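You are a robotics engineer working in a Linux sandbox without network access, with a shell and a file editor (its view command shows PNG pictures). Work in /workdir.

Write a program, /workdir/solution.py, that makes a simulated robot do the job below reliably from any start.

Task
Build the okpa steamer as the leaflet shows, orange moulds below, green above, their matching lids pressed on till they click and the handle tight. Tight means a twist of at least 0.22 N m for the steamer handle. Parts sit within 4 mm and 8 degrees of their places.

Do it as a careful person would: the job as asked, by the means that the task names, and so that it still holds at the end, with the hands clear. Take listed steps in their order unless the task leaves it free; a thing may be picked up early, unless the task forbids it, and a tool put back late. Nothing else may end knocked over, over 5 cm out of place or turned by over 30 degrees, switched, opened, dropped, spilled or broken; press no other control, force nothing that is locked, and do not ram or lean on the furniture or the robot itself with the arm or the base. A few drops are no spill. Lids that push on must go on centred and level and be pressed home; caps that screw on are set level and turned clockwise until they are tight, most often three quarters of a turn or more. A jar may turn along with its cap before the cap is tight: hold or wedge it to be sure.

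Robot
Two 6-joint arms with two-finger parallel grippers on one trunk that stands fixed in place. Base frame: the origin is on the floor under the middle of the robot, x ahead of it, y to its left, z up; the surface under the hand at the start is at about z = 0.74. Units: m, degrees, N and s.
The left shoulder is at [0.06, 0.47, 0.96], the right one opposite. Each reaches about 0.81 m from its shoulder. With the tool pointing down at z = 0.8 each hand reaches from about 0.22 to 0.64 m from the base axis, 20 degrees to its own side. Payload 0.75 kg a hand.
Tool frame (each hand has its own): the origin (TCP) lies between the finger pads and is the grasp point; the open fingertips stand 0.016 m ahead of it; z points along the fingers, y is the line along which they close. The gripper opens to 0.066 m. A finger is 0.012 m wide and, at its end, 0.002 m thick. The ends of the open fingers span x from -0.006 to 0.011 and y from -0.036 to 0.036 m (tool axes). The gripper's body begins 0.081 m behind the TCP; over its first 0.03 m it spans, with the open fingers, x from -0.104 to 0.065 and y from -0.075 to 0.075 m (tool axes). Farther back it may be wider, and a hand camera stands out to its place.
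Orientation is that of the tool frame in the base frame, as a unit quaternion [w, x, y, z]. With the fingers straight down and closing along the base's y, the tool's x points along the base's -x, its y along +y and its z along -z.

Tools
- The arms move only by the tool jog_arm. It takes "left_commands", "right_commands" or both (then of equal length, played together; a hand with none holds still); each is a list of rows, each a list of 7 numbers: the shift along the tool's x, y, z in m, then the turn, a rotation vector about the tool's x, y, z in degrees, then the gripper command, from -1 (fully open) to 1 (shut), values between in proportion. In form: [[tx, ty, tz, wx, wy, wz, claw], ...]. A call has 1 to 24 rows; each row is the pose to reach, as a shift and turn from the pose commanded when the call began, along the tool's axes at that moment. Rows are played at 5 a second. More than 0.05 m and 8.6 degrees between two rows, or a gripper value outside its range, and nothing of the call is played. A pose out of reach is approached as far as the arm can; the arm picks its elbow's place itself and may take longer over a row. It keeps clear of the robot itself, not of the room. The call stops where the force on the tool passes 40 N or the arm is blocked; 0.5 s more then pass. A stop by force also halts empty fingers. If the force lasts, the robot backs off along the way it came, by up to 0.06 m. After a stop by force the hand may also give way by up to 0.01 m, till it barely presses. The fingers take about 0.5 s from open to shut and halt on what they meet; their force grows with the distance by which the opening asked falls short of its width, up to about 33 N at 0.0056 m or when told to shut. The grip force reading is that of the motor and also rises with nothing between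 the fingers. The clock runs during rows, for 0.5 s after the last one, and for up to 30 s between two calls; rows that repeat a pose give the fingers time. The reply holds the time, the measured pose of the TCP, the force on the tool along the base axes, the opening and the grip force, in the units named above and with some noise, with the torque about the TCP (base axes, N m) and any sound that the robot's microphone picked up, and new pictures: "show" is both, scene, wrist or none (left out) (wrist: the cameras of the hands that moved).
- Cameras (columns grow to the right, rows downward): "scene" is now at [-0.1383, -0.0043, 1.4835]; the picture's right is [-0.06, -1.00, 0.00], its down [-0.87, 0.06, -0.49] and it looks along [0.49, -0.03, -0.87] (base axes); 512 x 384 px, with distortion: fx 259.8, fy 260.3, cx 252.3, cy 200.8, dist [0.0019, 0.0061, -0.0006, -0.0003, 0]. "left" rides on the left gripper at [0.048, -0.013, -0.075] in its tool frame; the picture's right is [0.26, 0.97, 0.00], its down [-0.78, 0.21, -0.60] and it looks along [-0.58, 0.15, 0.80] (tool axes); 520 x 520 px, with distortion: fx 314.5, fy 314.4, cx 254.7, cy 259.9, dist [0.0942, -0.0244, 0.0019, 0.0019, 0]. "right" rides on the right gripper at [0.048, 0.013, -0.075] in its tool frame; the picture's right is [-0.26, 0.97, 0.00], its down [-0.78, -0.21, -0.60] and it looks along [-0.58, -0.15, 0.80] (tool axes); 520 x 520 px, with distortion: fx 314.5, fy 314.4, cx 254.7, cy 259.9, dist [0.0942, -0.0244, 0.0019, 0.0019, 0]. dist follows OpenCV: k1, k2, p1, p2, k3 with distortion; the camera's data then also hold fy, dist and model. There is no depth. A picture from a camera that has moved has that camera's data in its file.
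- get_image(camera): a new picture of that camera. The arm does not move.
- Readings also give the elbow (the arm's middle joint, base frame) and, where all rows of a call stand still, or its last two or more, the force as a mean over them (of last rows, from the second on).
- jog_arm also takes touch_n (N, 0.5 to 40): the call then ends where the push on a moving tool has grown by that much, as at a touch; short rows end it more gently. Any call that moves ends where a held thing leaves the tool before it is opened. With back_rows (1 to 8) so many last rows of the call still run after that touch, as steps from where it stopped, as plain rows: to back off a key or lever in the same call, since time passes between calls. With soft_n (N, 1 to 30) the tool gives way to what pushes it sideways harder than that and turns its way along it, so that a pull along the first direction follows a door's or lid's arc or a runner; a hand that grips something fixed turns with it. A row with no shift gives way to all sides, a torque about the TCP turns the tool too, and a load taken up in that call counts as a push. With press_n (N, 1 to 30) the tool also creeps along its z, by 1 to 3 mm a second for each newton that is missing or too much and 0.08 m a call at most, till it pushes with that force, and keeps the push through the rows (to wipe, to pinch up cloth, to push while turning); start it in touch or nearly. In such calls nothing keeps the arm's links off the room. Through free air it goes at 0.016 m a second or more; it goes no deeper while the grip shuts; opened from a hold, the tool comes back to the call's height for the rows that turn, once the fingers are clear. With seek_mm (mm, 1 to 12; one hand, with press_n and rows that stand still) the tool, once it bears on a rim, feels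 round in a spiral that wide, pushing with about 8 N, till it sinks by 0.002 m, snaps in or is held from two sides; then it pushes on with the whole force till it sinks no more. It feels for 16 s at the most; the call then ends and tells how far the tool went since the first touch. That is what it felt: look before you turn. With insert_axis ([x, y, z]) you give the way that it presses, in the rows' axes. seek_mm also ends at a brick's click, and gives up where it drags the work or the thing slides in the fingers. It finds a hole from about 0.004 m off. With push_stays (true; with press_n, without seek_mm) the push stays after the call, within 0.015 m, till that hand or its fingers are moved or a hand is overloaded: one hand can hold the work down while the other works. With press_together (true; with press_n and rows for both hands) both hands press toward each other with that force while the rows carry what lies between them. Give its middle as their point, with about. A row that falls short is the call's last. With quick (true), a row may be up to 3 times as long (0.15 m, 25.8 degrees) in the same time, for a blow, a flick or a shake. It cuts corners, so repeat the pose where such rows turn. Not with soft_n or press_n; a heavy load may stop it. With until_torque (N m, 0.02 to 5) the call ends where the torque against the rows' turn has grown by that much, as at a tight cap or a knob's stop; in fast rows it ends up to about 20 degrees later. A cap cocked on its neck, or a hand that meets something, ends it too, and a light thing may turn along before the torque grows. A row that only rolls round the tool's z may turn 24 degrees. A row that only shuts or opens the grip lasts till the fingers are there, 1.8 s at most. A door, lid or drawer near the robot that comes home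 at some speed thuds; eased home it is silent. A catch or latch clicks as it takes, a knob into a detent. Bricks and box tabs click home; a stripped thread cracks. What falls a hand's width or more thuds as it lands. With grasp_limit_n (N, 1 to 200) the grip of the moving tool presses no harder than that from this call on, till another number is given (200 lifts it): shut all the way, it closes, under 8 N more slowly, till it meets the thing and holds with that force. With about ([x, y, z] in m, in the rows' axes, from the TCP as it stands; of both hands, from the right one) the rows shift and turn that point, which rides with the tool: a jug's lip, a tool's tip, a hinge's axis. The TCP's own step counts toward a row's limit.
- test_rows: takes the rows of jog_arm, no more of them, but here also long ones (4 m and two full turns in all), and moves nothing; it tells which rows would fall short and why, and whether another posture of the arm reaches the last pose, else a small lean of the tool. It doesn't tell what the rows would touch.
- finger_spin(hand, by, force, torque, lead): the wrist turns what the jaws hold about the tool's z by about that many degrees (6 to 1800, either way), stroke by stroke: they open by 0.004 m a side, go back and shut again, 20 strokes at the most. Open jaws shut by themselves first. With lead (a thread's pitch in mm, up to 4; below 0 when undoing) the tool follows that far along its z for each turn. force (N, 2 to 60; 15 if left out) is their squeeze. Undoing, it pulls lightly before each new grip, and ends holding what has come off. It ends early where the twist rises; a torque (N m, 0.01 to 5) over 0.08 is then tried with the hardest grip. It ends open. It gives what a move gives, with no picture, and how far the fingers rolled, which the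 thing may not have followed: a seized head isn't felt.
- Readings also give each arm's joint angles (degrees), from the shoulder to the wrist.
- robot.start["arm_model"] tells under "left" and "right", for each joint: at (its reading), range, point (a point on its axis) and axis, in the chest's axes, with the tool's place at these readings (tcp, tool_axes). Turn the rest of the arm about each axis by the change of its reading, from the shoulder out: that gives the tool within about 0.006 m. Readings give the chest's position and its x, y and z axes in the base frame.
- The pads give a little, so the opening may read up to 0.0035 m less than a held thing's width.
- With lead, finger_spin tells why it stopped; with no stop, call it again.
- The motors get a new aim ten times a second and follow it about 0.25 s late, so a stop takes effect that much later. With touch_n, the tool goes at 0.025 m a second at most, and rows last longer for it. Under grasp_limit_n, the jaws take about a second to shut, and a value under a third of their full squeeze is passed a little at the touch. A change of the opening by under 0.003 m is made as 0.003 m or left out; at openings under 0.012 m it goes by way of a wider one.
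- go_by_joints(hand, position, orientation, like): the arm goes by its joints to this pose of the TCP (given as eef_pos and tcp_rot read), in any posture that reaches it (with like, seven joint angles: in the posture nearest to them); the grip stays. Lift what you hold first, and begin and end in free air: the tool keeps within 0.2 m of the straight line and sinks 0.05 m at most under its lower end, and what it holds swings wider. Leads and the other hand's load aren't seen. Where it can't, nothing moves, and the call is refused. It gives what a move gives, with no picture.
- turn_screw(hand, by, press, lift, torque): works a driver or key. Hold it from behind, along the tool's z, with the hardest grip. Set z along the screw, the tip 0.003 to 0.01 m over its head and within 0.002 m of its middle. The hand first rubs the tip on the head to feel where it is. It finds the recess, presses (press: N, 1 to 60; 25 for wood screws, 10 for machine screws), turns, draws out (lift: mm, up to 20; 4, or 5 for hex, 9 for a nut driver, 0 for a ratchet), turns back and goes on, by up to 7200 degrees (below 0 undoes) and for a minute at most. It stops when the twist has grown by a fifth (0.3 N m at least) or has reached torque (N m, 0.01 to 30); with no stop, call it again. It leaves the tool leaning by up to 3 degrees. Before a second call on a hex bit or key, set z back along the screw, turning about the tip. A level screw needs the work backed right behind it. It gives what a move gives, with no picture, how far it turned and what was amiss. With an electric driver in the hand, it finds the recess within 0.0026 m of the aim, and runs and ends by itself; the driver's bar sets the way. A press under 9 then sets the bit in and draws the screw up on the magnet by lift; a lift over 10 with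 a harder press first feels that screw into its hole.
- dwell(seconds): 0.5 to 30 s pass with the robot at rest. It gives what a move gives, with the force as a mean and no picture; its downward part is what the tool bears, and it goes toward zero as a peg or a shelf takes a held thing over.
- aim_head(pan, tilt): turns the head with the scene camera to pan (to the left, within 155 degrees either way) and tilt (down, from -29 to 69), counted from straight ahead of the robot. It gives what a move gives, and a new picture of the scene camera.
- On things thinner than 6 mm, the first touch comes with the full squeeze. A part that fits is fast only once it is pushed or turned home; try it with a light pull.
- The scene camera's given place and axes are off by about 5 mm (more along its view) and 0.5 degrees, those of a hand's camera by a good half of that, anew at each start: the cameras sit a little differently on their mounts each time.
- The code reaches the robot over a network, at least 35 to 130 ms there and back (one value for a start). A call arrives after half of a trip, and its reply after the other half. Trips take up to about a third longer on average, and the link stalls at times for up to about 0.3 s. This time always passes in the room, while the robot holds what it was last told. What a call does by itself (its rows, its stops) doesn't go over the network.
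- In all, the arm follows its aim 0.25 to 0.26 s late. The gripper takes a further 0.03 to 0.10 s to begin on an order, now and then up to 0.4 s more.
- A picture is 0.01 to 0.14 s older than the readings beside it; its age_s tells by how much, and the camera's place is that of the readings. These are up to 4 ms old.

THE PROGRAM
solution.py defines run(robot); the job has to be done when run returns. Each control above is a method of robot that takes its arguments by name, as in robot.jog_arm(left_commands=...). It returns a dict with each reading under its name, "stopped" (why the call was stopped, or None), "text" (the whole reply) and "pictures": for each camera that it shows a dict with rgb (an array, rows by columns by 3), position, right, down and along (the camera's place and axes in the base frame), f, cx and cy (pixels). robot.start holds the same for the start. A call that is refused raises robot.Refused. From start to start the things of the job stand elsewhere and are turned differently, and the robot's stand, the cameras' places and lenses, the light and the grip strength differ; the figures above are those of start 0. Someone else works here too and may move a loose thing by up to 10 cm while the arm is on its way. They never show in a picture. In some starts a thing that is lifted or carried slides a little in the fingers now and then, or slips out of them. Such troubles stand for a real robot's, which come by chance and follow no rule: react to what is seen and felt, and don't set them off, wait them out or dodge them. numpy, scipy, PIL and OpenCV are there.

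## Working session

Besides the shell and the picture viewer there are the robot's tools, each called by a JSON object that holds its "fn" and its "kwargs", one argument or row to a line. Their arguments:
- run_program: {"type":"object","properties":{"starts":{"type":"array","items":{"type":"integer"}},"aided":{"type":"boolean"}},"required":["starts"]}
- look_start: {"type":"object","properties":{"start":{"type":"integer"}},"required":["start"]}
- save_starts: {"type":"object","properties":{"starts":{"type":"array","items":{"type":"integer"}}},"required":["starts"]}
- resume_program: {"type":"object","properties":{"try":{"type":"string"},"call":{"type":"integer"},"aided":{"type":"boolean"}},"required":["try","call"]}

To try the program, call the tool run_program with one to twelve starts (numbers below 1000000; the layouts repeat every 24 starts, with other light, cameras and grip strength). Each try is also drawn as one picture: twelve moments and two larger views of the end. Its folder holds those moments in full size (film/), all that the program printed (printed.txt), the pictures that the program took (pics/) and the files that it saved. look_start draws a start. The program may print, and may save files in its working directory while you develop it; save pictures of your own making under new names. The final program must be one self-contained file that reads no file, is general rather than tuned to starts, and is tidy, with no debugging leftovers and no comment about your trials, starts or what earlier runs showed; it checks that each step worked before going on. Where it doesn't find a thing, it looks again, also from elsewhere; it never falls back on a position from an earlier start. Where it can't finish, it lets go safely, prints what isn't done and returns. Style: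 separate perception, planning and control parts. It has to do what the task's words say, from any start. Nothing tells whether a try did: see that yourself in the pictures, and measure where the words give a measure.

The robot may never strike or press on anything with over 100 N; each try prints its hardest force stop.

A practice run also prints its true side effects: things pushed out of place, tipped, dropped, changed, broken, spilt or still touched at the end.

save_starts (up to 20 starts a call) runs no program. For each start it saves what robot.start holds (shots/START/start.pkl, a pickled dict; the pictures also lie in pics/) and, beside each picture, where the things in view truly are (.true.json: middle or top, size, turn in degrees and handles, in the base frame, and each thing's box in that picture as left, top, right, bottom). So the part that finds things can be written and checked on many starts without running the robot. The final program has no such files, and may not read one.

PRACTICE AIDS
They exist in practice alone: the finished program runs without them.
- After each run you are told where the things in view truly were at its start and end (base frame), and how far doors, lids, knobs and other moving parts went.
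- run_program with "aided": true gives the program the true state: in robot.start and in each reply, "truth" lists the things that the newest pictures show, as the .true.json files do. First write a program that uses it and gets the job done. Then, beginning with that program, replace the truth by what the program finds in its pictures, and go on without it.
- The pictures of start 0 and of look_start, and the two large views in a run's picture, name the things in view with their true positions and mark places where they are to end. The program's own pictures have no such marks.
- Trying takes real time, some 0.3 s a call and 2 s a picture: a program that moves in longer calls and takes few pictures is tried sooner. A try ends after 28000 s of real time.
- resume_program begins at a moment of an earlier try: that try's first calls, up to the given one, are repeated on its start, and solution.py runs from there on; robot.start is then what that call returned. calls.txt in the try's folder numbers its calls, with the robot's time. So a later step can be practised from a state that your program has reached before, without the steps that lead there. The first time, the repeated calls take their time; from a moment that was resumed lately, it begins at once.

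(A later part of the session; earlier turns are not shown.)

{"fn": "run_program", "kwargs": {
  "starts": [180,181,182,183,184,185,186,187,188,189,190,191],
  "aided": true
}}

```text
start 180: the program ran to its end; ended at 1714 s after 594 calls; force stops 0; side effects: none; picture: runs/020_start180/film.png
truly, at the start (base frame, m): steamer foot middle [0.456, 0.057, 0.815], turned -86.0 degrees; steamer tier middle [0.53, 0.401, 0.761], turned -177.0 degrees; orange mould middle [0.332, 0.506, 0.77], turned -46.0 degrees; orange mould middle [0.336, 0.363, 0.773], turned 1.0 degrees; orange mould middle [0.307, 0.279, 0.773], turned -90.0 degrees; steamer tier middle [0.531, -0.358, 0.761], turned 23.0 degrees; green mould middle [0.336, -0.365, 0.773], turned 58.0 degrees; green mould middle [0.258, -0.225, 0.77], turned -12.0 degrees; green mould middle [0.3, -0.11, 0.773], turned -80.0 degrees; spacer tube middle [0.606, 0.122, 0.765], turned 121.0 degrees; orange lid middle [0.565, 0.247, 0.761], turned -90.0 degrees; orange lid middle [0.384, 0.207, 0.759], turned 100.0 degrees; orange lid middle [0.307, 0.104, 0.752], turned 49.0 degrees; green lid middle [0.64, -0.026, 0.752], turned -22.0 degrees; green lid middle [0.532, -0.097, 0.761], turned 128.0 degrees; green lid middle [0.312, -0.021, 0.752], turned -173.0 degrees
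truly, at the end (base frame, m): steamer foot middle [0.456, 0.057, 0.815], turned -86.0 degrees; steamer tier middle [0.456, 0.057, 0.786], turned 171.0 degrees; orange mould middle [0.446, -0.002, 0.779], turned 128.0 degrees; orange mould middle [0.41, 0.095, 0.779], turned -50.0 degrees; orange mould middle [0.513, 0.079, 0.779], turned 63.0 degrees; steamer tier middle [0.456, 0.057, 0.862], turned 169.0 degrees; green mould middle [0.445, -0.002, 0.854], turned 143.0 degrees; green mould middle [0.258, -0.225, 0.77], turned -12.0 degrees; green mould middle [0.512, 0.077, 0.854], turned -42.0 degrees; orange lid middle [0.41, 0.095, 0.809], turned -107.0 degrees; green lid middle [0.64, -0.026, 0.752], turned -22.0 degrees; green lid middle [0.532, -0.097, 0.761], turned 128.0 degrees; green lid middle [0.312, -0.021, 0.752], turned -173.0 degrees; steamer handle middle [0.386, -0.085, 0.759], turned -130.0 degrees; lower tier board middle [0.435, 0.356, 0.744], turned -90.0 degrees; upper tier board middle [0.437, -0.236, 0.744], turned -88.0 degrees
Stopped because no green mould can be found.  Not built in: green mould, green lid, green lid, green lid, handle.  The handle is not tight.
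calls 595 real 2787 cpu 451 MB 224

start 181: the program ran to its end; ended at 1828 s after 817 calls; force stops 0; side effects: none; picture: runs/020_start181/film.png
truly, at the start (base frame, m): steamer foot middle [0.495, 0.016, 0.815], turned -77.0 degrees; steamer tier middle [0.549, 0.345, 0.761], turned -90.0 degrees; orange mould middle [0.457, 0.533, 0.764], turned 152.0 degrees; orange mould middle [0.388, 0.322, 0.773], turned 71.0 degrees; orange mould middle [0.414, 0.202, 0.773], turned 93.0 degrees; steamer tier middle [0.603, -0.373, 0.761], turned 101.0 degrees; green mould middle [0.364, -0.495, 0.764], turned 60.0 degrees; green mould middle [0.335, -0.295, 0.773], turned -90.0 degrees; green mould middle [0.416, -0.382, 0.773], turned -176.0 degrees; spacer tube middle [0.343, 0.109, 0.765], turned 61.0 degrees; orange lid middle [0.615, 0.197, 0.761], turned -90.0 degrees; orange lid middle [0.529, 0.197, 0.761], turned -90.0 degrees; orange lid middle [0.315, -0.076, 0.752], turned -51.0 degrees; green lid middle [0.703, -0.127, 0.752], turned 50.0 degrees; green lid middle [0.516, -0.137, 0.76], turned 24.0 degrees; green lid middle [0.374, -0.182, 0.761], turned 119.0 degrees
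truly, at the end (base frame, m): steamer foot middle [0.484, 0.037, 0.815], turned -88.0 degrees; steamer tier middle [0.484, 0.037, 0.786], turned -100.0 degrees; orange mould middle [0.445, -0.008, 0.779], turned -127.0 degrees; orange mould middle [0.463, 0.094, 0.779], turned 106.0 degrees; steamer tier middle [0.484, 0.037, 0.861], turned 139.0 degrees; green mould middle [0.464, 0.095, 0.854], turned -124.0 degrees; green mould middle [0.543, 0.027, 0.854], turned 134.0 degrees; green mould middle [0.444, -0.007, 0.854], turned -149.0 degrees; orange lid middle [0.445, -0.008, 0.809], turned -99.0 degrees; green lid middle [0.543, 0.027, 0.884], turned 58.0 degrees; green lid middle [0.464, 0.095, 0.884], turned -2.0 degrees; green lid middle [0.444, -0.007, 0.884], turned 122.0 degrees; steamer handle middle [0.484, 0.037, 0.908], turned 143.0 degrees; upper tier board middle [0.463, -0.282, 0.744], turned -90.0 degrees; lower tier board middle [0.485, 0.305, 0.744], turned -90.0 degrees
The steamer is built and its handle is tight.
calls 818 real 3713 cpu 283 MB 212

start 182: the program ran to its end; ended at 1757 s after 791 calls; force stops 0; side effects: none; picture: runs/020_start182/film.png
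truly, at the start (base frame, m): steamer foot middle [0.516, 0.028, 0.815], turned -90.0 degrees; steamer tier middle [0.541, 0.401, 0.761], turned 58.0 degrees; orange mould middle [0.328, 0.457, 0.77], turned 149.0 degrees; orange mould middle [0.357, 0.317, 0.773], turned -90.0 degrees; orange mould middle [0.518, 0.169, 0.773], turned 178.0 degrees; steamer tier middle [0.618, -0.378, 0.761], turned 64.0 degrees; green mould middle [0.357, -0.351, 0.773], turned -145.0 degrees; green mould middle [0.33, -0.029, 0.764], turned 146.0 degrees; green mould middle [0.442, -0.354, 0.773], turned 3.0 degrees; spacer tube middle [0.294, 0.302, 0.765], turned -50.0 degrees; orange lid middle [0.649, 0.186, 0.761], turned -66.0 degrees; orange lid middle [0.365, 0.089, 0.752], turned -100.0 degrees; orange lid middle [0.341, 0.188, 0.761], turned 97.0 degrees; green lid middle [0.659, -0.09, 0.752], turned 16.0 degrees; green lid middle [0.352, -0.26, 0.761], turned -89.0 degrees; green lid middle [0.465, -0.139, 0.759], turned -74.0 degrees
truly, at the end (base frame, m): steamer foot middle [0.511, 0.034, 0.815], turned -110.0 degrees; steamer tier middle [0.511, 0.035, 0.786], turned 39.0 degrees; orange mould middle [0.49, -0.021, 0.779], turned -44.0 degrees; orange mould middle [0.473, 0.082, 0.779], turned 139.0 degrees; steamer tier middle [0.512, 0.035, 0.861], turned 158.0 degrees; green mould middle [0.572, 0.043, 0.854], turned 28.0 degrees; green mould middle [0.474, 0.081, 0.854], turned 162.0 degrees; green mould middle [0.49, -0.021, 0.854], turned 25.0 degrees; orange lid middle [0.49, -0.021, 0.809], turned -110.0 degrees; orange lid middle [0.473, 0.082, 0.809], turned 44.0 degrees; green lid middle [0.572, 0.043, 0.884], turned -7.0 degrees; green lid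 middle [0.474, 0.081, 0.884], turned 68.0 degrees; green lid middle [0.49, -0.021, 0.884], turned -126.0 degrees; steamer handle middle [0.511, 0.034, 0.908], turned 118.0 degrees; lower tier board middle [0.485, 0.305, 0.744], turned -90.0 degrees; upper tier board middle [0.485, -0.285, 0.744], turned -90.0 degrees
The steamer is built and its handle is tight.
calls 792 real 3594 cpu 269 MB 208

start 183: the program ran to its end; ended at 1857 s after 824 calls; force stops 0; side effects: none; picture: runs/020_start183/film.png
truly, at the start (base frame, m): steamer foot middle [0.54, -0.036, 0.815], turned -69.0 degrees; steamer tier middle [0.562, 0.357, 0.761], turned -149.0 degrees; orange mould middle [0.334, 0.409, 0.77], turned -52.0 degrees; orange mould middle [0.303, 0.251, 0.769], turned -174.0 degrees; orange mould middle [0.378, 0.049, 0.764], turned 84.0 degrees; steamer tier middle [0.549, -0.375, 0.761], turned -90.0 degrees; green mould middle [0.378, -0.074, 0.764], turned 99.0 degrees; green mould middle [0.308, -0.425, 0.77], turned -134.0 degrees; green mould middle [0.307, -0.214, 0.77], turned 139.0 degrees; spacer tube middle [0.311, 0.033, 0.765], turned 6.0 degrees; orange lid middle [0.615, 0.147, 0.761], turned -90.0 degrees; orange lid middle [0.529, 0.147, 0.761], turned -90.0 degrees; orange lid middle [0.443, 0.147, 0.761], turned -90.0 degrees; green lid middle [0.72, -0.26, 0.752], turned 104.0 degrees; green lid middle [0.529, -0.227, 0.761], turned -90.0 degrees; green lid middle [0.443, -0.21, 0.761], turned 170.0 degrees
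truly, at the end (base frame, m): steamer foot middle [0.527, -0.049, 0.815], turned -79.0 degrees; steamer tier middle [0.526, -0.049, 0.861], turned 69.0 degrees; orange mould middle [0.47, -0.027, 0.779], turned 93.0 degrees; orange mould middle [0.572, -0.009, 0.779], turned -29.0 degrees; steamer tier middle [0.527, -0.048, 0.786], turned -170.0 degrees; green mould middle [0.535, -0.108, 0.854], turned 97.0 degrees; green mould middle [0.572, -0.01, 0.854], turned 85.0 degrees; green mould middle [0.47, -0.028, 0.854], turned 24.0 degrees; orange lid middle [0.47, -0.027, 0.809], turned 160.0 degrees; orange lid middle [0.572, -0.009, 0.809], turned -132.0 degrees; green lid middle [0.572, -0.01, 0.884], turned 96.0 degrees; green lid middle [0.535, -0.108, 0.884], turned -75.0 degrees; green lid middle [0.47, -0.028, 0.884], turned 159.0 degrees; steamer handle middle [0.527, -0.049, 0.908], turned -98.0 degrees; upper tier board middle [0.485, -0.335, 0.744], turned -90.0 degrees; lower tier board middle [0.485, 0.255, 0.744], turned -90.0 degrees
The steamer is built and its handle is tight.
calls 825 real 3741 cpu 267 MB 210

start 184: the program ran to its end; ended at 1666 s after 774 calls; force stops 0; side effects: none; picture: runs/020_start184/film.png
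truly, at the start (base frame, m): steamer foot middle [0.502, -0.03, 0.815], turned -138.0 degrees; steamer tier middle [0.482, 0.39, 0.761], turned 119.0 degrees; orange mould middle [0.288, 0.463, 0.764], turned -57.0 degrees; orange mould middle [0.305, 0.338, 0.773], turned -14.0 degrees; orange mould middle [0.283, -0.12, 0.764], turned -59.0 degrees; steamer tier middle [0.579, -0.425, 0.761], turned 160.0 degrees; green mould middle [0.393, -0.41, 0.773], turned 50.0 degrees; green mould middle [0.364, -0.53, 0.764], turned 23.0 degrees; green mould middle [0.291, -0.228, 0.773], turned -179.0 degrees; spacer tube middle [0.38, 0.143, 0.774], turned -123.0 degrees; orange lid middle [0.593, 0.153, 0.761], turned 66.0 degrees; orange lid middle [0.329, -0.022, 0.752], turned 3.0 degrees; orange lid middle [0.3, 0.125, 0.761], turned 122.0 degrees; green lid middle [0.565, -0.208, 0.761], turned 0.0 degrees; green lid middle [0.41, -0.218, 0.761], turned 107.0 degrees; green lid middle [0.692, -0.18, 0.752], turned 87.0 degrees
truly, at the end (base frame, m): steamer foot middle [0.498, -0.034, 0.815], turned -141.0 degrees; steamer tier middle [0.498, -0.034, 0.861], turned -43.0 degrees; orange mould middle [0.538, 0.009, 0.779], turned -4.0 degrees; orange mould middle [0.439, -0.021, 0.779], turned -107.0 degrees; steamer tier middle [0.498, -0.035, 0.786], turned -163.0 degrees; green mould middle [0.439, -0.021, 0.854], turned 75.0 degrees; green mould middle [0.516, -0.092, 0.854], turned 19.0 degrees; green mould middle [0.538, 0.01, 0.854], turned 54.0 degrees; orange lid middle [0.538, 0.009, 0.809], turned 45.0 degrees; orange lid middle [0.439, -0.021, 0.809], turned 98.0 degrees; green lid middle [0.516, -0.092, 0.884], turned -21.0 degrees; green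 lid middle [0.439, -0.021, 0.884], turned 123.0 degrees; green lid middle [0.538, 0.01, 0.884], turned 104.0 degrees; steamer handle middle [0.498, -0.034, 0.908], turned 165.0 degrees; upper tier board middle [0.435, -0.335, 0.744], turned -90.0 degrees; lower tier board middle [0.432, 0.258, 0.744], turned -89.0 degrees
The steamer is built and its handle is tight.
calls 775 real 3490 cpu 250 MB 208

start 185: the program ran to its end; ended at 1988 s after 880 calls; force stops 0; side effects: none; picture: runs/020_start185/film.png
truly, at the start (base frame, m): steamer foot middle [0.525, -0.148, 0.815], turned -84.0 degrees; steamer tier middle [0.565, 0.203, 0.761], turned -13.0 degrees; orange mould middle [0.307, 0.158, 0.77], turned -159.0 degrees; orange mould middle [0.369, -0.148, 0.764], turned 53.0 degrees; orange mould middle [0.391, 0.309, 0.764], turned -148.0 degrees; steamer tier middle [0.633, -0.556, 0.761], turned -176.0 degrees; green mould middle [0.423, -0.369, 0.773], turned 149.0 degrees; green mould middle [0.523, -0.325, 0.769], turned -129.0 degrees; green mould middle [0.422, -0.488, 0.773], turned 144.0 degrees; spacer tube middle [0.3, 0.265, 0.765], turned -134.0 degrees; orange lid middle [0.579, 0.017, 0.761], turned -179.0 degrees; orange lid middle [0.403, 0.137, 0.761], turned -112.0 degrees; orange lid middle [0.325, 0.001, 0.761], turned 145.0 degrees; green lid middle [0.695, -0.277, 0.752], turned -14.0 degrees; green lid middle [0.333, -0.282, 0.752], turned 71.0 degrees; green lid middle [0.764, -0.397, 0.752], turned -136.0 degrees
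truly, at the end (base frame, m): steamer foot middle [0.528, -0.144, 0.815], turned -90.0 degrees; steamer tier middle [0.528, -0.144, 0.861], turned -132.0 degrees; orange mould middle [0.47, -0.164, 0.779], turned 45.0 degrees; orange mould middle [0.54, -0.085, 0.779], turned 63.0 degrees; steamer tier middle [0.528, -0.145, 0.786], turned -131.0 degrees; green mould middle [0.54, -0.085, 0.854], turned 170.0 degrees; green mould middle [0.573, -0.185, 0.854], turned -173.0 degrees; green mould middle [0.471, -0.163, 0.854], turned 175.0 degrees; orange lid middle [0.54, -0.085, 0.809], turned 130.0 degrees; orange lid middle [0.47, -0.164, 0.809], turned 93.0 degrees; green lid middle [0.54, -0.085, 0.884], turned 5.0 degrees; green lid middle [0.472, -0.163, 0.884], turned 85.0 degrees; green lid middle [0.573, -0.185, 0.884], turned -121.0 degrees; steamer handle middle [0.528, -0.144, 0.908], turned 97.0 degrees; upper tier board middle [0.485, -0.485, 0.744], turned -90.0 degrees
The steamer is built and its handle is tight.
calls 881 real 3842 cpu 305 MB 222

start 186: the program ran to its end; ended at 1836 s after 820 calls; force stops 0; side effects: none; picture: runs/020_start186/film.png
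truly, at the start (base frame, m): steamer foot middle [0.562, 0.086, 0.815], turned 12.0 degrees; steamer tier middle [0.555, 0.428, 0.761], turned -89.0 degrees; orange mould middle [0.44, 0.662, 0.764], turned -107.0 degrees; orange mould middle [0.306, 0.405, 0.768], turned -83.0 degrees; orange mould middle [0.353, 0.253, 0.773], turned -156.0 degrees; steamer tier middle [0.583, -0.318, 0.761], turned -106.0 degrees; green mould middle [0.398, -0.245, 0.773], turned 127.0 degrees; green mould middle [0.302, -0.206, 0.769], turned 8.0 degrees; green mould middle [0.336, -0.348, 0.768], turned -91.0 degrees; spacer tube middle [0.526, 0.283, 0.774], turned 99.0 degrees; orange lid middle [0.646, 0.251, 0.761], turned 96.0 degrees; orange lid middle [0.461, 0.275, 0.761], turned -90.0 degrees; orange lid middle [0.338, 0.155, 0.752], turned -160.0 degrees; green lid middle [0.612, -0.123, 0.761], turned 51.0 degrees; green lid middle [0.529, -0.077, 0.761], turned -90.0 degrees; green lid middle [0.383, -0.1, 0.761], turned -144.0 degrees
truly, at the end (base frame, m): steamer foot middle [0.55, 0.1, 0.815], turned -1.0 degrees; steamer tier middle [0.55, 0.1, 0.786], turned 156.0 degrees; orange mould middle [0.516, 0.15, 0.779], turned 164.0 degrees; orange mould middle [0.525, 0.046, 0.779], turned 103.0 degrees; steamer tier middle [0.551, 0.1, 0.861], turned -85.0 degrees; green mould middle [0.516, 0.15, 0.854], turned -131.0 degrees; green mould middle [0.61, 0.105, 0.854], turned 84.0 degrees; green mould middle [0.526, 0.045, 0.854], turned 121.0 degrees; orange lid middle [0.516, 0.15, 0.809], turned -122.0 degrees; orange lid middle [0.525, 0.046, 0.809], turned -174.0 degrees; green lid middle [0.526, 0.045, 0.884], turned 91.0 degrees; green lid middle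 [0.516, 0.15, 0.884], turned -97.0 degrees; green lid middle [0.61, 0.105, 0.884], turned -136.0 degrees; steamer handle middle [0.55, 0.1, 0.908], turned 84.0 degrees; lower tier board middle [0.492, 0.386, 0.744], turned -89.0 degrees; upper tier board middle [0.485, -0.185, 0.744], turned -90.0 degrees
The steamer is built and its handle is tight.
calls 821 real 3613 cpu 249 MB 211

start 187: the program ran to its end; ended at 1439 s after 570 calls; force stops 0; side effects: none; picture: runs/020_start187/film.png
truly, at the start (base frame, m): steamer foot middle [0.531, 0.002, 0.815], turned -92.0 degrees; steamer tier middle [0.551, 0.34, 0.761], turned -93.0 degrees; orange mould middle [0.321, 0.476, 0.764], turned -86.0 degrees; orange mould middle [0.364, 0.368, 0.773], turned 150.0 degrees; orange mould middle [0.345, 0.261, 0.773], turned -169.0 degrees; steamer tier middle [0.549, -0.325, 0.761], turned -90.0 degrees; green mould middle [0.336, -0.438, 0.77], turned -58.0 degrees; green mould middle [0.365, -0.253, 0.773], turned 90.0 degrees; green mould middle [0.383, 0.041, 0.764], turned -142.0 degrees; spacer tube middle [0.429, 0.343, 0.774], turned 9.0 degrees; orange lid middle [0.652, 0.141, 0.757], turned -3.0 degrees; orange lid middle [0.458, 0.178, 0.761], turned 135.0 degrees; orange lid middle [0.32, 0.157, 0.757], turned 153.0 degrees; green lid middle [0.631, -0.134, 0.758], turned -180.0 degrees; green lid middle [0.444, -0.179, 0.761], turned -6.0 degrees; green lid middle [0.371, -0.067, 0.752], turned -157.0 degrees
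truly, at the end (base frame, m): steamer foot middle [0.531, 0.002, 0.815], turned -92.0 degrees; steamer tier middle [0.53, 0.001, 0.786], turned -31.0 degrees; orange mould middle [0.471, 0.003, 0.779], turned 134.0 degrees; steamer tier middle [0.531, 0.002, 0.861], turned -150.0 degrees; green mould middle [0.472, 0.002, 0.854], turned 71.0 degrees; green mould middle [0.561, -0.049, 0.854], turned -22.0 degrees; green mould middle [0.561, 0.053, 0.854], turned -129.0 degrees; orange lid middle [0.471, 0.003, 0.809], turned 146.0 degrees; green lid middle [0.561, -0.049, 0.884], turned 170.0 degrees; green lid middle [0.472, 0.002, 0.884], turned -13.0 degrees; green lid middle [0.561, 0.053, 0.884], turned -150.0 degrees; steamer handle middle [0.357, 0.0, 0.756], turned 46.0 degrees; lower tier board middle [0.486, 0.303, 0.744], turned -93.0 degrees; upper tier board middle [0.485, -0.285, 0.744], turned -90.0 degrees
Stopped because the hand cannot go straight to where it should.  Not built in: handle.  The handle is not tight.
The hands could not be cleared: the hand cannot go straight to where it should.
calls 571 real 2564 cpu 289 MB 213

start 188: the program ran to its end; ended at 1286 s after 496 calls; force stops 0; side effects: none; picture: runs/020_start188/film.png
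truly, at the start (base frame, m): steamer foot middle [0.465, 0.01, 0.815], turned -90.0 degrees; steamer tier middle [0.511, 0.368, 0.761], turned -158.0 degrees; orange mould middle [0.429, 0.147, 0.77], turned -9.0 degrees; orange mould middle [0.455, 0.544, 0.764], turned -110.0 degrees; orange mould middle [0.311, 0.295, 0.773], turned 128.0 degrees; steamer tier middle [0.423, -0.356, 0.761], turned 89.0 degrees; green mould middle [0.39, -0.524, 0.764], turned 74.0 degrees; green mould middle [0.29, -0.118, 0.768], turned -135.0 degrees; green mould middle [0.579, -0.299, 0.773], turned 69.0 degrees; spacer tube middle [0.628, 0.08, 0.765], turned 42.0 degrees; orange lid middle [0.554, 0.189, 0.761], turned -91.0 degrees; orange lid middle [0.304, 0.067, 0.752], turned 136.0 degrees; orange lid middle [0.277, -0.021, 0.752], turned 168.0 degrees; green lid middle [0.717, -0.152, 0.752], turned -94.0 degrees; green lid middle [0.555, -0.176, 0.761], turned -152.0 degrees; green lid middle [0.446, -0.153, 0.761], turned -137.0 degrees
truly, at the end (base frame, m): steamer foot middle [0.465, 0.01, 0.815], turned -90.0 degrees; steamer tier middle [0.464, 0.01, 0.786], turned 154.0 degrees; orange mould middle [0.439, -0.043, 0.779], turned 7.0 degrees; orange mould middle [0.431, 0.059, 0.779], turned -121.0 degrees; steamer tier middle [0.466, 0.01, 0.861], turned 33.0 degrees; green mould middle [0.439, -0.043, 0.854], turned 112.0 degrees; green mould middle [0.432, 0.06, 0.854], turned -99.0 degrees; green mould middle [0.525, 0.015, 0.854], turned 92.0 degrees; orange lid middle [0.439, -0.043, 0.809], turned 107.0 degrees; orange lid middle [0.431, 0.059, 0.809], turned -170.0 degrees; green lid middle [0.525, 0.015, 0.884], turned -100.0 degrees; green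 lid middle [0.432, 0.06, 0.884], turned -132.0 degrees; green lid middle [0.439, -0.043, 0.884], turned -139.0 degrees; lower tier board middle [0.425, 0.298, 0.744], turned -91.0 degrees; upper tier board middle [0.435, -0.282, 0.744], turned -91.0 degrees
Stopped because the handle cannot be reached.  Not built in: handle.  The handle is not tight.
calls 497 real 2384 cpu 254 MB 211

start 189: the program ran to its end; ended at 1681 s after 653 calls; force stops 0; side effects: none; picture: runs/020_start189/film.png
truly, at the start (base frame, m): steamer foot middle [0.511, -0.022, 0.815], turned -81.0 degrees; steamer tier middle [0.558, 0.345, 0.761], turned -87.0 degrees; orange mould middle [0.333, 0.493, 0.764], turned -137.0 degrees; orange mould middle [0.434, 0.194, 0.773], turned -162.0 degrees; orange mould middle [0.361, 0.057, 0.764], turned -98.0 degrees; steamer tier middle [0.609, -0.378, 0.761], turned 0.0 degrees; green mould middle [0.354, -0.315, 0.773], turned 91.0 degrees; green mould middle [0.361, -0.526, 0.764], turned 140.0 degrees; green mould middle [0.308, -0.2, 0.77], turned -81.0 degrees; spacer tube middle [0.294, 0.302, 0.765], turned -110.0 degrees; orange lid middle [0.635, 0.156, 0.758], turned -102.0 degrees; orange lid middle [0.546, 0.196, 0.761], turned -87.0 degrees; orange lid middle [0.343, 0.221, 0.761], turned 143.0 degrees; green lid middle [0.556, -0.175, 0.761], turned -75.0 degrees; green lid middle [0.339, -0.088, 0.752], turned -42.0 degrees; green lid middle [0.443, -0.177, 0.761], turned -90.0 degrees
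truly, at the end (base frame, m): steamer foot middle [0.51, -0.021, 0.815], turned -81.0 degrees; steamer tier middle [0.51, -0.021, 0.861], turned -22.0 degrees; orange mould middle [0.531, 0.035, 0.779], turned -20.0 degrees; orange mould middle [0.45, -0.029, 0.779], turned -146.0 degrees; steamer tier middle [0.509, -0.021, 0.786], turned 98.0 degrees; green mould middle [0.452, -0.029, 0.854], turned 131.0 degrees; green mould middle [0.547, -0.068, 0.854], turned 65.0 degrees; green mould middle [0.533, 0.034, 0.854], turned -19.0 degrees; orange lid middle [0.531, 0.035, 0.809], turned -122.0 degrees; orange lid middle [0.45, -0.029, 0.809], turned -118.0 degrees; green lid middle [0.547, -0.068, 0.884], turned -70.0 degrees; green lid middle [0.533, 0.034, 0.884], turned -23.0 degrees; green lid middle [0.452, -0.029, 0.884], turned -72.0 degrees; steamer handle middle [0.423, -0.255, 0.783], turned -90.0 degrees; upper tier board middle [0.485, -0.285, 0.744], turned -90.0 degrees; lower tier board middle [0.496, 0.302, 0.744], turned -87.0 degrees
Stopped because the handle is not in the grip.  Not built in: handle.  The handle is not tight.
calls 654 real 2906 cpu 301 MB 206

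start 190: the program ran to its end; ended at 2809 s after 806 calls; force stops 0; side effects: none; picture: runs/020_start190/film.png
truly, at the start (base frame, m): steamer foot middle [0.472, 0.128, 0.815], turned -90.0 degrees; steamer tier middle [0.508, 0.532, 0.761], turned 139.0 degrees; orange mould middle [0.326, 0.564, 0.769], turned 178.0 degrees; orange mould middle [0.318, 0.378, 0.773], turned 49.0 degrees; orange mould middle [0.319, 0.255, 0.77], turned -82.0 degrees; steamer tier middle [0.586, -0.248, 0.761], turned 168.0 degrees; green mould middle [0.313, -0.421, 0.764], turned 163.0 degrees; green mould middle [0.289, -0.188, 0.773], turned 157.0 degrees; green mould middle [0.313, -0.002, 0.769], turned 151.0 degrees; spacer tube middle [0.257, 0.573, 0.765], turned -97.0 degrees; orange lid middle [0.612, 0.178, 0.752], turned -12.0 degrees; orange lid middle [0.599, 0.286, 0.761], turned 51.0 degrees; orange lid middle [0.312, 0.094, 0.752], turned 21.0 degrees; green lid middle [0.612, -0.073, 0.758], turned -137.0 degrees; green lid middle [0.447, -0.057, 0.761], turned 133.0 degrees; green lid middle [0.326, 0.184, 0.752], turned -117.0 degrees
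truly, at the end (base frame, m): steamer foot middle [0.472, 0.129, 0.815], turned -90.0 degrees; steamer tier middle [0.471, 0.129, 0.786], turned 32.0 degrees; orange mould middle [0.531, 0.13, 0.779], turned -125.0 degrees; orange mould middle [0.44, 0.179, 0.779], turned 38.0 degrees; orange mould middle [0.442, 0.076, 0.779], turned -58.0 degrees; steamer tier middle [0.586, -0.248, 0.761], turned 168.0 degrees; green mould middle [0.313, -0.421, 0.764], turned 163.0 degrees; green mould middle [0.289, -0.188, 0.773], turned 157.0 degrees; green mould middle [0.313, -0.002, 0.769], turned 151.0 degrees; spacer tube middle [0.257, 0.573, 0.765], turned -97.0 degrees; orange lid middle [0.531, 0.13, 0.809], turned -37.0 degrees; orange lid middle [0.44, 0.179, 0.809], turned 13.0 degrees; orange lid middle [0.442, 0.076, 0.809], turned 66.0 degrees; green lid middle [0.612, -0.073, 0.758], turned -137.0 degrees; green lid middle [0.447, -0.057, 0.761], turned 133.0 degrees; green lid middle [0.326, 0.184, 0.752], turned -117.0 degrees
Stopped because the spacer is not where it was.  Not built in: tier, spacer, green mould, green mould, green mould, green lid, green lid, green lid, handle.  The handle is not tight.
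calls 807 real 5534 cpu 2156 MB 225

start 191: the program ran to its end; ended at 1532 s after 575 calls; force stops 0; side effects: none; picture: runs/020_start191/film.png
truly, at the start (base frame, m): steamer foot middle [0.512, 0.03, 0.815], turned -88.0 degrees; steamer tier middle [0.562, 0.398, 0.761], turned -88.0 degrees; orange mould middle [0.307, 0.417, 0.77], turned -142.0 degrees; orange mould middle [0.35, 0.179, 0.773], turned 98.0 degrees; orange mould middle [0.343, 0.069, 0.764], turned -15.0 degrees; steamer tier middle [0.574, -0.388, 0.761], turned -99.0 degrees; green mould middle [0.375, -0.512, 0.764], turned -63.0 degrees; green mould middle [0.309, -0.322, 0.77], turned 2.0 degrees; green mould middle [0.384, -0.189, 0.773], turned 12.0 degrees; spacer tube middle [0.417, 0.312, 0.774], turned -165.0 degrees; orange lid middle [0.648, 0.226, 0.761], turned -133.0 degrees; orange lid middle [0.529, 0.197, 0.761], turned -90.0 degrees; orange lid middle [0.403, 0.412, 0.761], turned 6.0 degrees; green lid middle [0.746, -0.224, 0.752], turned -57.0 degrees; green lid middle [0.36, -0.057, 0.752], turned 38.0 degrees; green lid middle [0.562, -0.139, 0.759], turned 34.0 degrees
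truly, at the end (base frame, m): steamer foot middle [0.512, 0.03, 0.815], turned -88.0 degrees; steamer tier middle [0.512, 0.03, 0.786], turned 168.0 degrees; orange mould middle [0.569, 0.048, 0.779], turned -43.0 degrees; orange mould middle [0.468, 0.07, 0.779], turned 86.0 degrees; orange mould middle [0.5, -0.028, 0.779], turned -29.0 degrees; steamer tier middle [0.512, 0.029, 0.861], turned 48.0 degrees; green mould middle [0.5, -0.029, 0.854], turned -15.0 degrees; green mould middle [0.468, 0.069, 0.854], turned -163.0 degrees; green mould middle [0.569, 0.047, 0.854], turned -10.0 degrees; orange lid middle [0.468, 0.07, 0.809], turned -98.0 degrees; green lid middle [0.468, 0.069, 0.884], turned -23.0 degrees; green lid middle [0.569, 0.047, 0.884], turned 40.0 degrees; green lid middle [0.5, -0.029, 0.884], turned 15.0 degrees; steamer handle middle [0.641, -0.056, 0.756], turned 116.0 degrees; lower tier board middle [0.485, 0.305, 0.744], turned -90.0 degrees; upper tier board middle [0.485, -0.285, 0.744], turned -90.0 degrees
Stopped because the handle cannot be reached.  Not built in: handle.  The handle is not tight.
calls 576 real 2651 cpu 304 MB 211
```

```bash
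cd /workdir
for s in 180 181 182 183 184 185 186 187 188 189 190 191; do echo "== $s"; grep -E "SETBACK|relay|stop |missing|find_again|lead|twist |STOPPED|rocked" runs/020_start$s/say.txt | cut -c1-130 | head -24; done
```

```text
== 180
#45 lead green mould [ 0.3  -0.11  0.77] 1
#52 lead green mould [ 0.33 -0.37  0.77] 1
#103 lead green mould [ 0.25 -0.23  0.77] 1
#148 missing ['green mould']
#148 relay handle [ 0.45 -0.08  0.75] left 0.6
#161 stop handle [0.3  0.21 0.75] tilt 83
#593 lead green mould [ 0.25 -0.23  0.77] 1
== 181
#47 missing []
#78 find_again orange mould [0.46 0.21 0.75] was [0.41 0.2  0.75]
#78 SETBACK Setback('the orange mould is not where it was')
#434 twist 2.2479212406337674
#459 twist 0.22845893737723488
== 182
#47 missing []
#415 twist 3.4621614594960337
#437 twist 0.45507353388941696
== 183
#47 missing []
#83 find_again orange mould [0.38 0.05 0.74] was [0.38 0.05 0.74]
#208 find_again orange lid [0.45 0.21 0.75] was [0.45 0.15 0.75]
#208 SETBACK Setback('the orange lid is not where it was')
#210 relay orange lid [0.45 0.21 0.75] left 0.0
#224 stop orange lid [0.39 0.06 0.74] tilt 0
#457 rocked 21 0 [ 2.2  0.3 -5.8 -1.8  1.3  0. ] [-13.1, -13.7, 21.0] ['heard: snap']
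#471 twist 0.31457526409278586
== 184
#47 missing []
#208 rocked 21 0 [ 3.  -1.5 -3.7 -2.   1.3  0. ] [-3.6, 1.8, 23.1] ['heard: snap']
#392 rocked 21 0 [-2.3 -4.  -4.1 -0.6 -1.9  0. ] [6.7, 7.3, 17.7] []
#393 rocked 21 1 [-1.7 -3.3 -5.3 -2.9 -1.4  0. ] [-6.3, -8.3, 19.0] ['heard: snap']
#426 twist 0.5095492460816277
== 185
#46 missing []
#76 find_again orange mould [ 0.34 -0.19  0.74] was [ 0.37 -0.15  0.74]
#76 SETBACK Setback('the orange mould is not where it was')
#106 find_again orange mould [0.32 0.16 0.75] was [0.31 0.16 0.75]
#229 rocked 21 0 [-0.3  0.1 -4.1 -2.9  0.3  0. ] [-5.5, -6.6, 22.0] ['heard: snap']
#242 relay spacer [0.3  0.26 0.74] left 0.0
#252 stop spacer [0.28 0.   0.74] tilt 0
#289 relay tier [0.57 0.2  0.75] left 0.0
#301 stop tier [0.35 0.   0.74] tilt 0
#442 rocked 21 0 [-0.3  1.1 -5.8 -2.6  0.  -0. ] [-6.0, -5.9, 19.6] ['heard: snap']
#477 twist 4.173519150851932
#501 twist 0.19492294061915133
== 186
#47 missing []
#404 SETBACK Setback('the green lid is not in the grip')
#415 find_again green lid [ 0.47 -0.09  0.75] was [ 0.53 -0.08  0.75]
#415 SETBACK Setback('the green lid is not where it was')
#452 twist 1.8513803808501135
#472 twist 1.0435206027917225
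== 187
#47 missing []
#81 find_again orange mould [0.41 0.29 0.75] was [0.34 0.26 0.75]
#81 SETBACK Setback('the orange mould is not where it was')
#124 relay orange mould [0.32 0.48 0.74] left 0.0
#135 stop orange mould [0.29 0.   0.74] tilt 0
#471 twist 9.039543042394353
#494 twist 1.6226473356293487
#517 twist 0.997821540599185
#517 relay handle [ 0.34 -0.2   0.76] right 1.9
#526 find_again handle [ 0.33 -0.2   0.76] was [ 0.34 -0.2   0.76]
#539 stop handle [ 0.38 -0.01  0.75] tilt 83
#557 STOPPED left []
#557 SETBACK Setback('the arm was stopped')
#558 SETBACK Setback('the hand cannot go straight to where it should')
#559 SETBACK Setback('the hand cannot go straight to where it should')
#560 SETBACK Setback('the hand cannot go straight to where it should')
#561 SETBACK Setback('the hand cannot go straight to where it should')
#562 SETBACK Setback('the hand cannot go straight to where it should')
#563 SETBACK Setback('the hand cannot go straight to where it should')
#564 SETBACK Setback('the hand cannot go straight to where it should')
#565 SETBACK Setback('the hand cannot go straight to where it should')
#566 SETBACK Setback('the hand cannot go straight to where it should')
#567 SETBACK Setback('the hand cannot go straight to where it should')
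#568 SETBACK Setback('the hand cannot go straight to where it should')
== 188
#47 missing []
#79 find_again orange mould [0.41 0.5  0.74] was [0.46 0.54 0.74]
#79 SETBACK Setback('the orange mould is not where it was')
#389 rocked 21 0 [-0.7  0.4 -5.  -2.2 -2.1 -0. ] [-5.8, -11.0, 19.3] ['heard: snap']
#413 rocked 21 0 [ 2.  -2.5 -5.5 -0.5  2.9  0. ] [-6.9, -8.4, 20.7] ['heard: snap']
#426 twist 6.966393329473235
#449 twist 0.6079441910734763
#449 relay handle [ 0.56 -0.09  0.75] left inf
#456 find_again handle [ 0.56 -0.09  0.75] was [ 0.56 -0.09  0.75]
#456 SETBACK Setback('the handle cannot be reached')
#456 relay handle [ 0.56 -0.09  0.75] left inf
#462 find_again handle [ 0.56 -0.09  0.75] was [ 0.56 -0.09  0.75]
#462 SETBACK Setback('the handle cannot be reached')
#462 relay handle [ 0.56 -0.09  0.75] left inf
#468 find_again handle [ 0.56 -0.09  0.75] was [ 0.56 -0.09  0.75]
#468 SETBACK Setback('the handle cannot be reached')
#468 relay handle [ 0.56 -0.09  0.75] left inf
#474 find_again handle [ 0.56 -0.09  0.75] was [ 0.56 -0.09  0.75]
#474 SETBACK Setback('the handle cannot be reached')
#474 relay handle [ 0.56 -0.09  0.75] left inf
#480 find_again handle [ 0.56 -0.09  0.75] was [ 0.56 -0.09  0.75]
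#480 SETBACK Setback('the handle cannot be reached')
#480 relay handle [ 0.56 -0.09  0.75] left inf
#486 find_again handle [ 0.56 -0.09  0.75] was [ 0.56 -0.09  0.75]
== 189
#47 missing []
#115 SETBACK Setback('the orange mould does not sit right')
#217 relay orange lid [0.34 0.22 0.75] left 0.0
#228 stop orange lid [0.33 0.02 0.74] tilt 0
#489 twist 2.164651173346942
#511 twist 0.46613656053899755
#525 find_again handle [ 0.4  -0.25  0.76] was [ 0.41 -0.25  0.76]
#532 SETBACK Setback('the handle is not in the grip')
#545 find_again handle [ 0.4  -0.25  0.76] was [ 0.4  -0.25  0.76]
#552 SETBACK Setback('the handle is not in the grip')
#565 find_again handle [ 0.4  -0.25  0.76] was [ 0.4  -0.25  0.76]
#571 SETBACK Setback('the handle is not in the grip')
#584 find_again handle [ 0.4  -0.25  0.76] was [ 0.4  -0.25  0.76]
#590 SETBACK Setback('the handle is not in the grip')
#603 find_again handle [ 0.4  -0.25  0.76] was [ 0.4  -0.25  0.76]
#611 SETBACK Setback('the handle is not in the grip')
#624 find_again handle [ 0.4  -0.25  0.76] was [ 0.4  -0.25  0.76]
#630 SETBACK Setback('the handle is not in the grip')
#643 find_again handle [ 0.4  -0.25  0.76] was [ 0.4  -0.25  0.76]
#649 SETBACK Setback('the handle is not in the grip')
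== 190
#52 lead spacer [0.26 0.57 0.77] 1
#60 lead spacer [0.68 0.17 0.75] 1
#66 lead spacer [0.7  0.32 0.76] 1
#73 lead spacer [0.54 0.3  0.76] 1
#80 lead spacer [0.72 0.38 0.76] 0
#80 missing []
#189 rocked 21 0 [-1.3  1.2 -2.6 -1.9 -0.9  0. ] [6.8, -6.7, 15.0] []
#190 rocked 21 1 [-1.7  0.6 -4.  -3.1  1.3  0. ] [-6.3, 2.3, 21.3] ['heard: snap']
#261 find_again spacer None was [0.61 0.35 0.75]
#261 SETBACK Setback('the spacer is not where it was')
#321 find_again spacer None was [0.75 0.23 0.74]
#321 SETBACK Setback('the spacer is not where it was')
#377 lead spacer [0.8  0.4  0.75] 1
#383 lead spacer [0.71 0.42 0.76] 1
#389 lead spacer [0.74 0.21 0.75] 1
#395 lead spacer [ 0.5  -0.25  0.77] 1
#402 lead spacer [0.59 0.53 0.75] 1
#458 find_again spacer None was [0.74 0.25 0.75]
#458 SETBACK Setback('the spacer is not where it was')
#516 find_again spacer [0.8  0.19 0.76] was [0.74 0.24 0.75]
#516 SETBACK Setback('the spacer is not where it was')
#518 relay spacer [0.8  0.19 0.76] left inf
#524 find_again spacer None was [0.8  0.19 0.76]
#524 SETBACK Setback('the spacer cannot be reached')
== 191
#52 lead green mould [ 0.39 -0.18  0.77] 1
#59 lead green mould [ 0.39 -0.51  0.77] 1
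#66 lead green mould [ 0.37 -0.05  0.77] 1
#113 missing []
#243 rocked 21 0 [ 1.9 -0.6 -4.1 -0.6  2.1 -0. ] [-9.9, 5.0, 23.1] ['heard: snap']
#343 find_again green mould [ 0.47 -0.52  0.74] was [ 0.39 -0.51  0.74]
#343 SETBACK Setback('the green mould is not where it was')
#488 rocked 21 0 [-1.3 -0.6 -5.5 -2.  -1.8 -0. ] [-2.8, -4.4, 16.7] ['heard: snap']
#500 twist 2.7811853698818956
#526 twist 0.36432279395313677
#526 relay handle [ 0.61 -0.05  0.75] left inf
#533 find_again handle [ 0.61 -0.05  0.75] was [ 0.61 -0.05  0.75]
#533 SETBACK Setback('the handle cannot be reached')
#533 relay handle [ 0.61 -0.05  0.75] left inf
#540 find_again handle [ 0.61 -0.05  0.75] was [ 0.61 -0.05  0.75]
#540 SETBACK Setback('the handle cannot be reached')
#540 relay handle [ 0.61 -0.05  0.75] left inf
#546 find_again handle [ 0.61 -0.05  0.75] was [ 0.61 -0.05  0.75]
#546 SETBACK Setback('the handle cannot be reached')
#546 relay handle [ 0.61 -0.05  0.75] left inf
#552 find_again handle [ 0.61 -0.05  0.75] was [ 0.61 -0.05  0.75]
#552 SETBACK Setback('the handle cannot be reached')
#552 relay handle [ 0.61 -0.05  0.75] left inf
#558 find_again handle [ 0.61 -0.05  0.75] was [ 0.61 -0.05  0.75]
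```

```bash
cd /workdir; cat sh.py sv.sh; W=170 ./sv.sh 020_start187 517 560; echo; grep -n -E "handle" runs/020_start188/say.txt | head -5;  grep -n -E "handle" runs/020_start191/say.txt | head -5; W=170 ./sv.sh 020_start189 511 535
```

```text
from lib import *
a=sys.argv
show(a[1],[int(x) for x in a[2].split(',')],cols=int(a[3]) if len(a)>3 else 4,scale=float(a[4]) if len(a)>4 else .75)
log,notes=loadrun(a[1])
for n in notes:
    if n[1]=='fit' and str(n[0]) in a[2].split(','): print(n[0],n[2][0],n[4],'held'*n[5],'q %.2f sh %.2f'%(n[6],n[7]),np.round(np.r_[n[8][:3]/MM,n[8][3:]/DEG],1),'chi %.0f'%n[9])
#!/bin/bash
# sv.sh run from to [grep -v pattern]
f=$(ls -d /workdir/runs/$1*|head -1)/say.txt
awk -v a=${2:-0} -v b=${3:-99999} '{n=substr($1,2)+0; if($1 !~ /^#/ || (n>=a && n<=b)) print}' $f | grep -vE "${4:-  look .*\[\] }" | sed -E "s/['\"]?(left|right) joints allow[^]]*\]['\"]?,? ?//g; s/  +/ /g; s/\[ /[/g" | cut -c1-${W:-200}
#517 twist 0.997821540599185
#517 ===== handle left 6.2
#517 relay handle [0.34 -0.2 0.76] right 1.9
#519 look ['r'] [('handle', 0)] 1
#526 find_again handle [0.33 -0.2 0.76] was [0.34 -0.2 0.76]
#528 approach handle right lean 78 roll -0 moved [-0.8 -1. 0.4 0.4 -0.3 0.3]
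#531 pick err [-0.6 -0.6 0.2 -0.1 0.2 0. ]
#532 width 0.0345
#534 grip change [0.8 0.1 -2.1 -0. 1.4 0.1] 0.7545100661531804
#539 stop handle [0.38 -0.01 0.75] tilt 83
#544 entry [-0.6 0.4 15.5 0. 0. 0.1] [-0.7 0.6 15. 0.2 0.4 0.2]
#545 down [-0.9 -0.2 0.5 0.1 0.2 0.2]
#546 pushed 1 [-0.5 -0.6 0.5 -0.1 -0.1 -0.2] [1.4, 1.1, 4.1] 0.0345 []
#550 released [0.6 -0.3 -0.3 0.2 0.6 -0.5] 0.8315295193108292
#550 ===== then handle left 1.0
#556 approach handle left lean 50 roll 0 moved [-0.2 0.6 -0.6 -0. -0. 0. ]
#557 STOPPED left []
#557 SETBACK Setback('the arm was stopped')
#558 SETBACK Setback('the hand cannot go straight to where it should')
#559 SETBACK Setback('the hand cannot go straight to where it should')
#560 SETBACK Setback('the hand cannot go straight to where it should')

1:#2 survey for ['foot', 'tier', 'tier', 'orange mould', 'orange mould', 'orange mould', 'orange lid', 'orange lid', 'orange lid', 'spacer', 'green mould', 'green mould', 'green mould', 'green lid', 'green lid', 'green lid', 'handle']
266:#449 ===== handle left inf
267:#449 relay handle [ 0.56 -0.09  0.75] left inf
268:#456 find_again handle [ 0.56 -0.09  0.75] was [ 0.56 -0.09  0.75]
269:#456 SETBACK Setback('the handle cannot be reached')
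1:#2 survey for ['foot', 'tier', 'tier', 'orange mould', 'orange mould', 'orange mould', 'orange lid', 'orange lid', 'orange lid', 'spacer', 'green mould', 'green mould', 'green mould', 'green lid', 'green lid', 'green lid', 'handle']
268:#526 ===== handle left inf
269:#526 relay handle [ 0.61 -0.05  0.75] left inf
270:#533 find_again handle [ 0.61 -0.05  0.75] was [ 0.61 -0.05  0.75]
271:#533 SETBACK Setback('the handle cannot be reached')
#511 twist 0.46613656053899755
#511 ===== handle right 0.4
#514 look ['r'] [('handle', 0)] 1
#525 find_again handle [0.4 -0.25 0.76] was [0.41 -0.25 0.76]
#528 look ['r'] [('handle', 0)] 1
#528 approach handle right lean 45 roll 0 moved [0. 0. 0. 0. 0. 0.]
#531 pick err [-1.2 0.3 -1. 0. 0.5 0.1]
#532 width 0.0
#532 SETBACK Setback('the handle is not in the grip')
#534 ===== handle right 0.4
```

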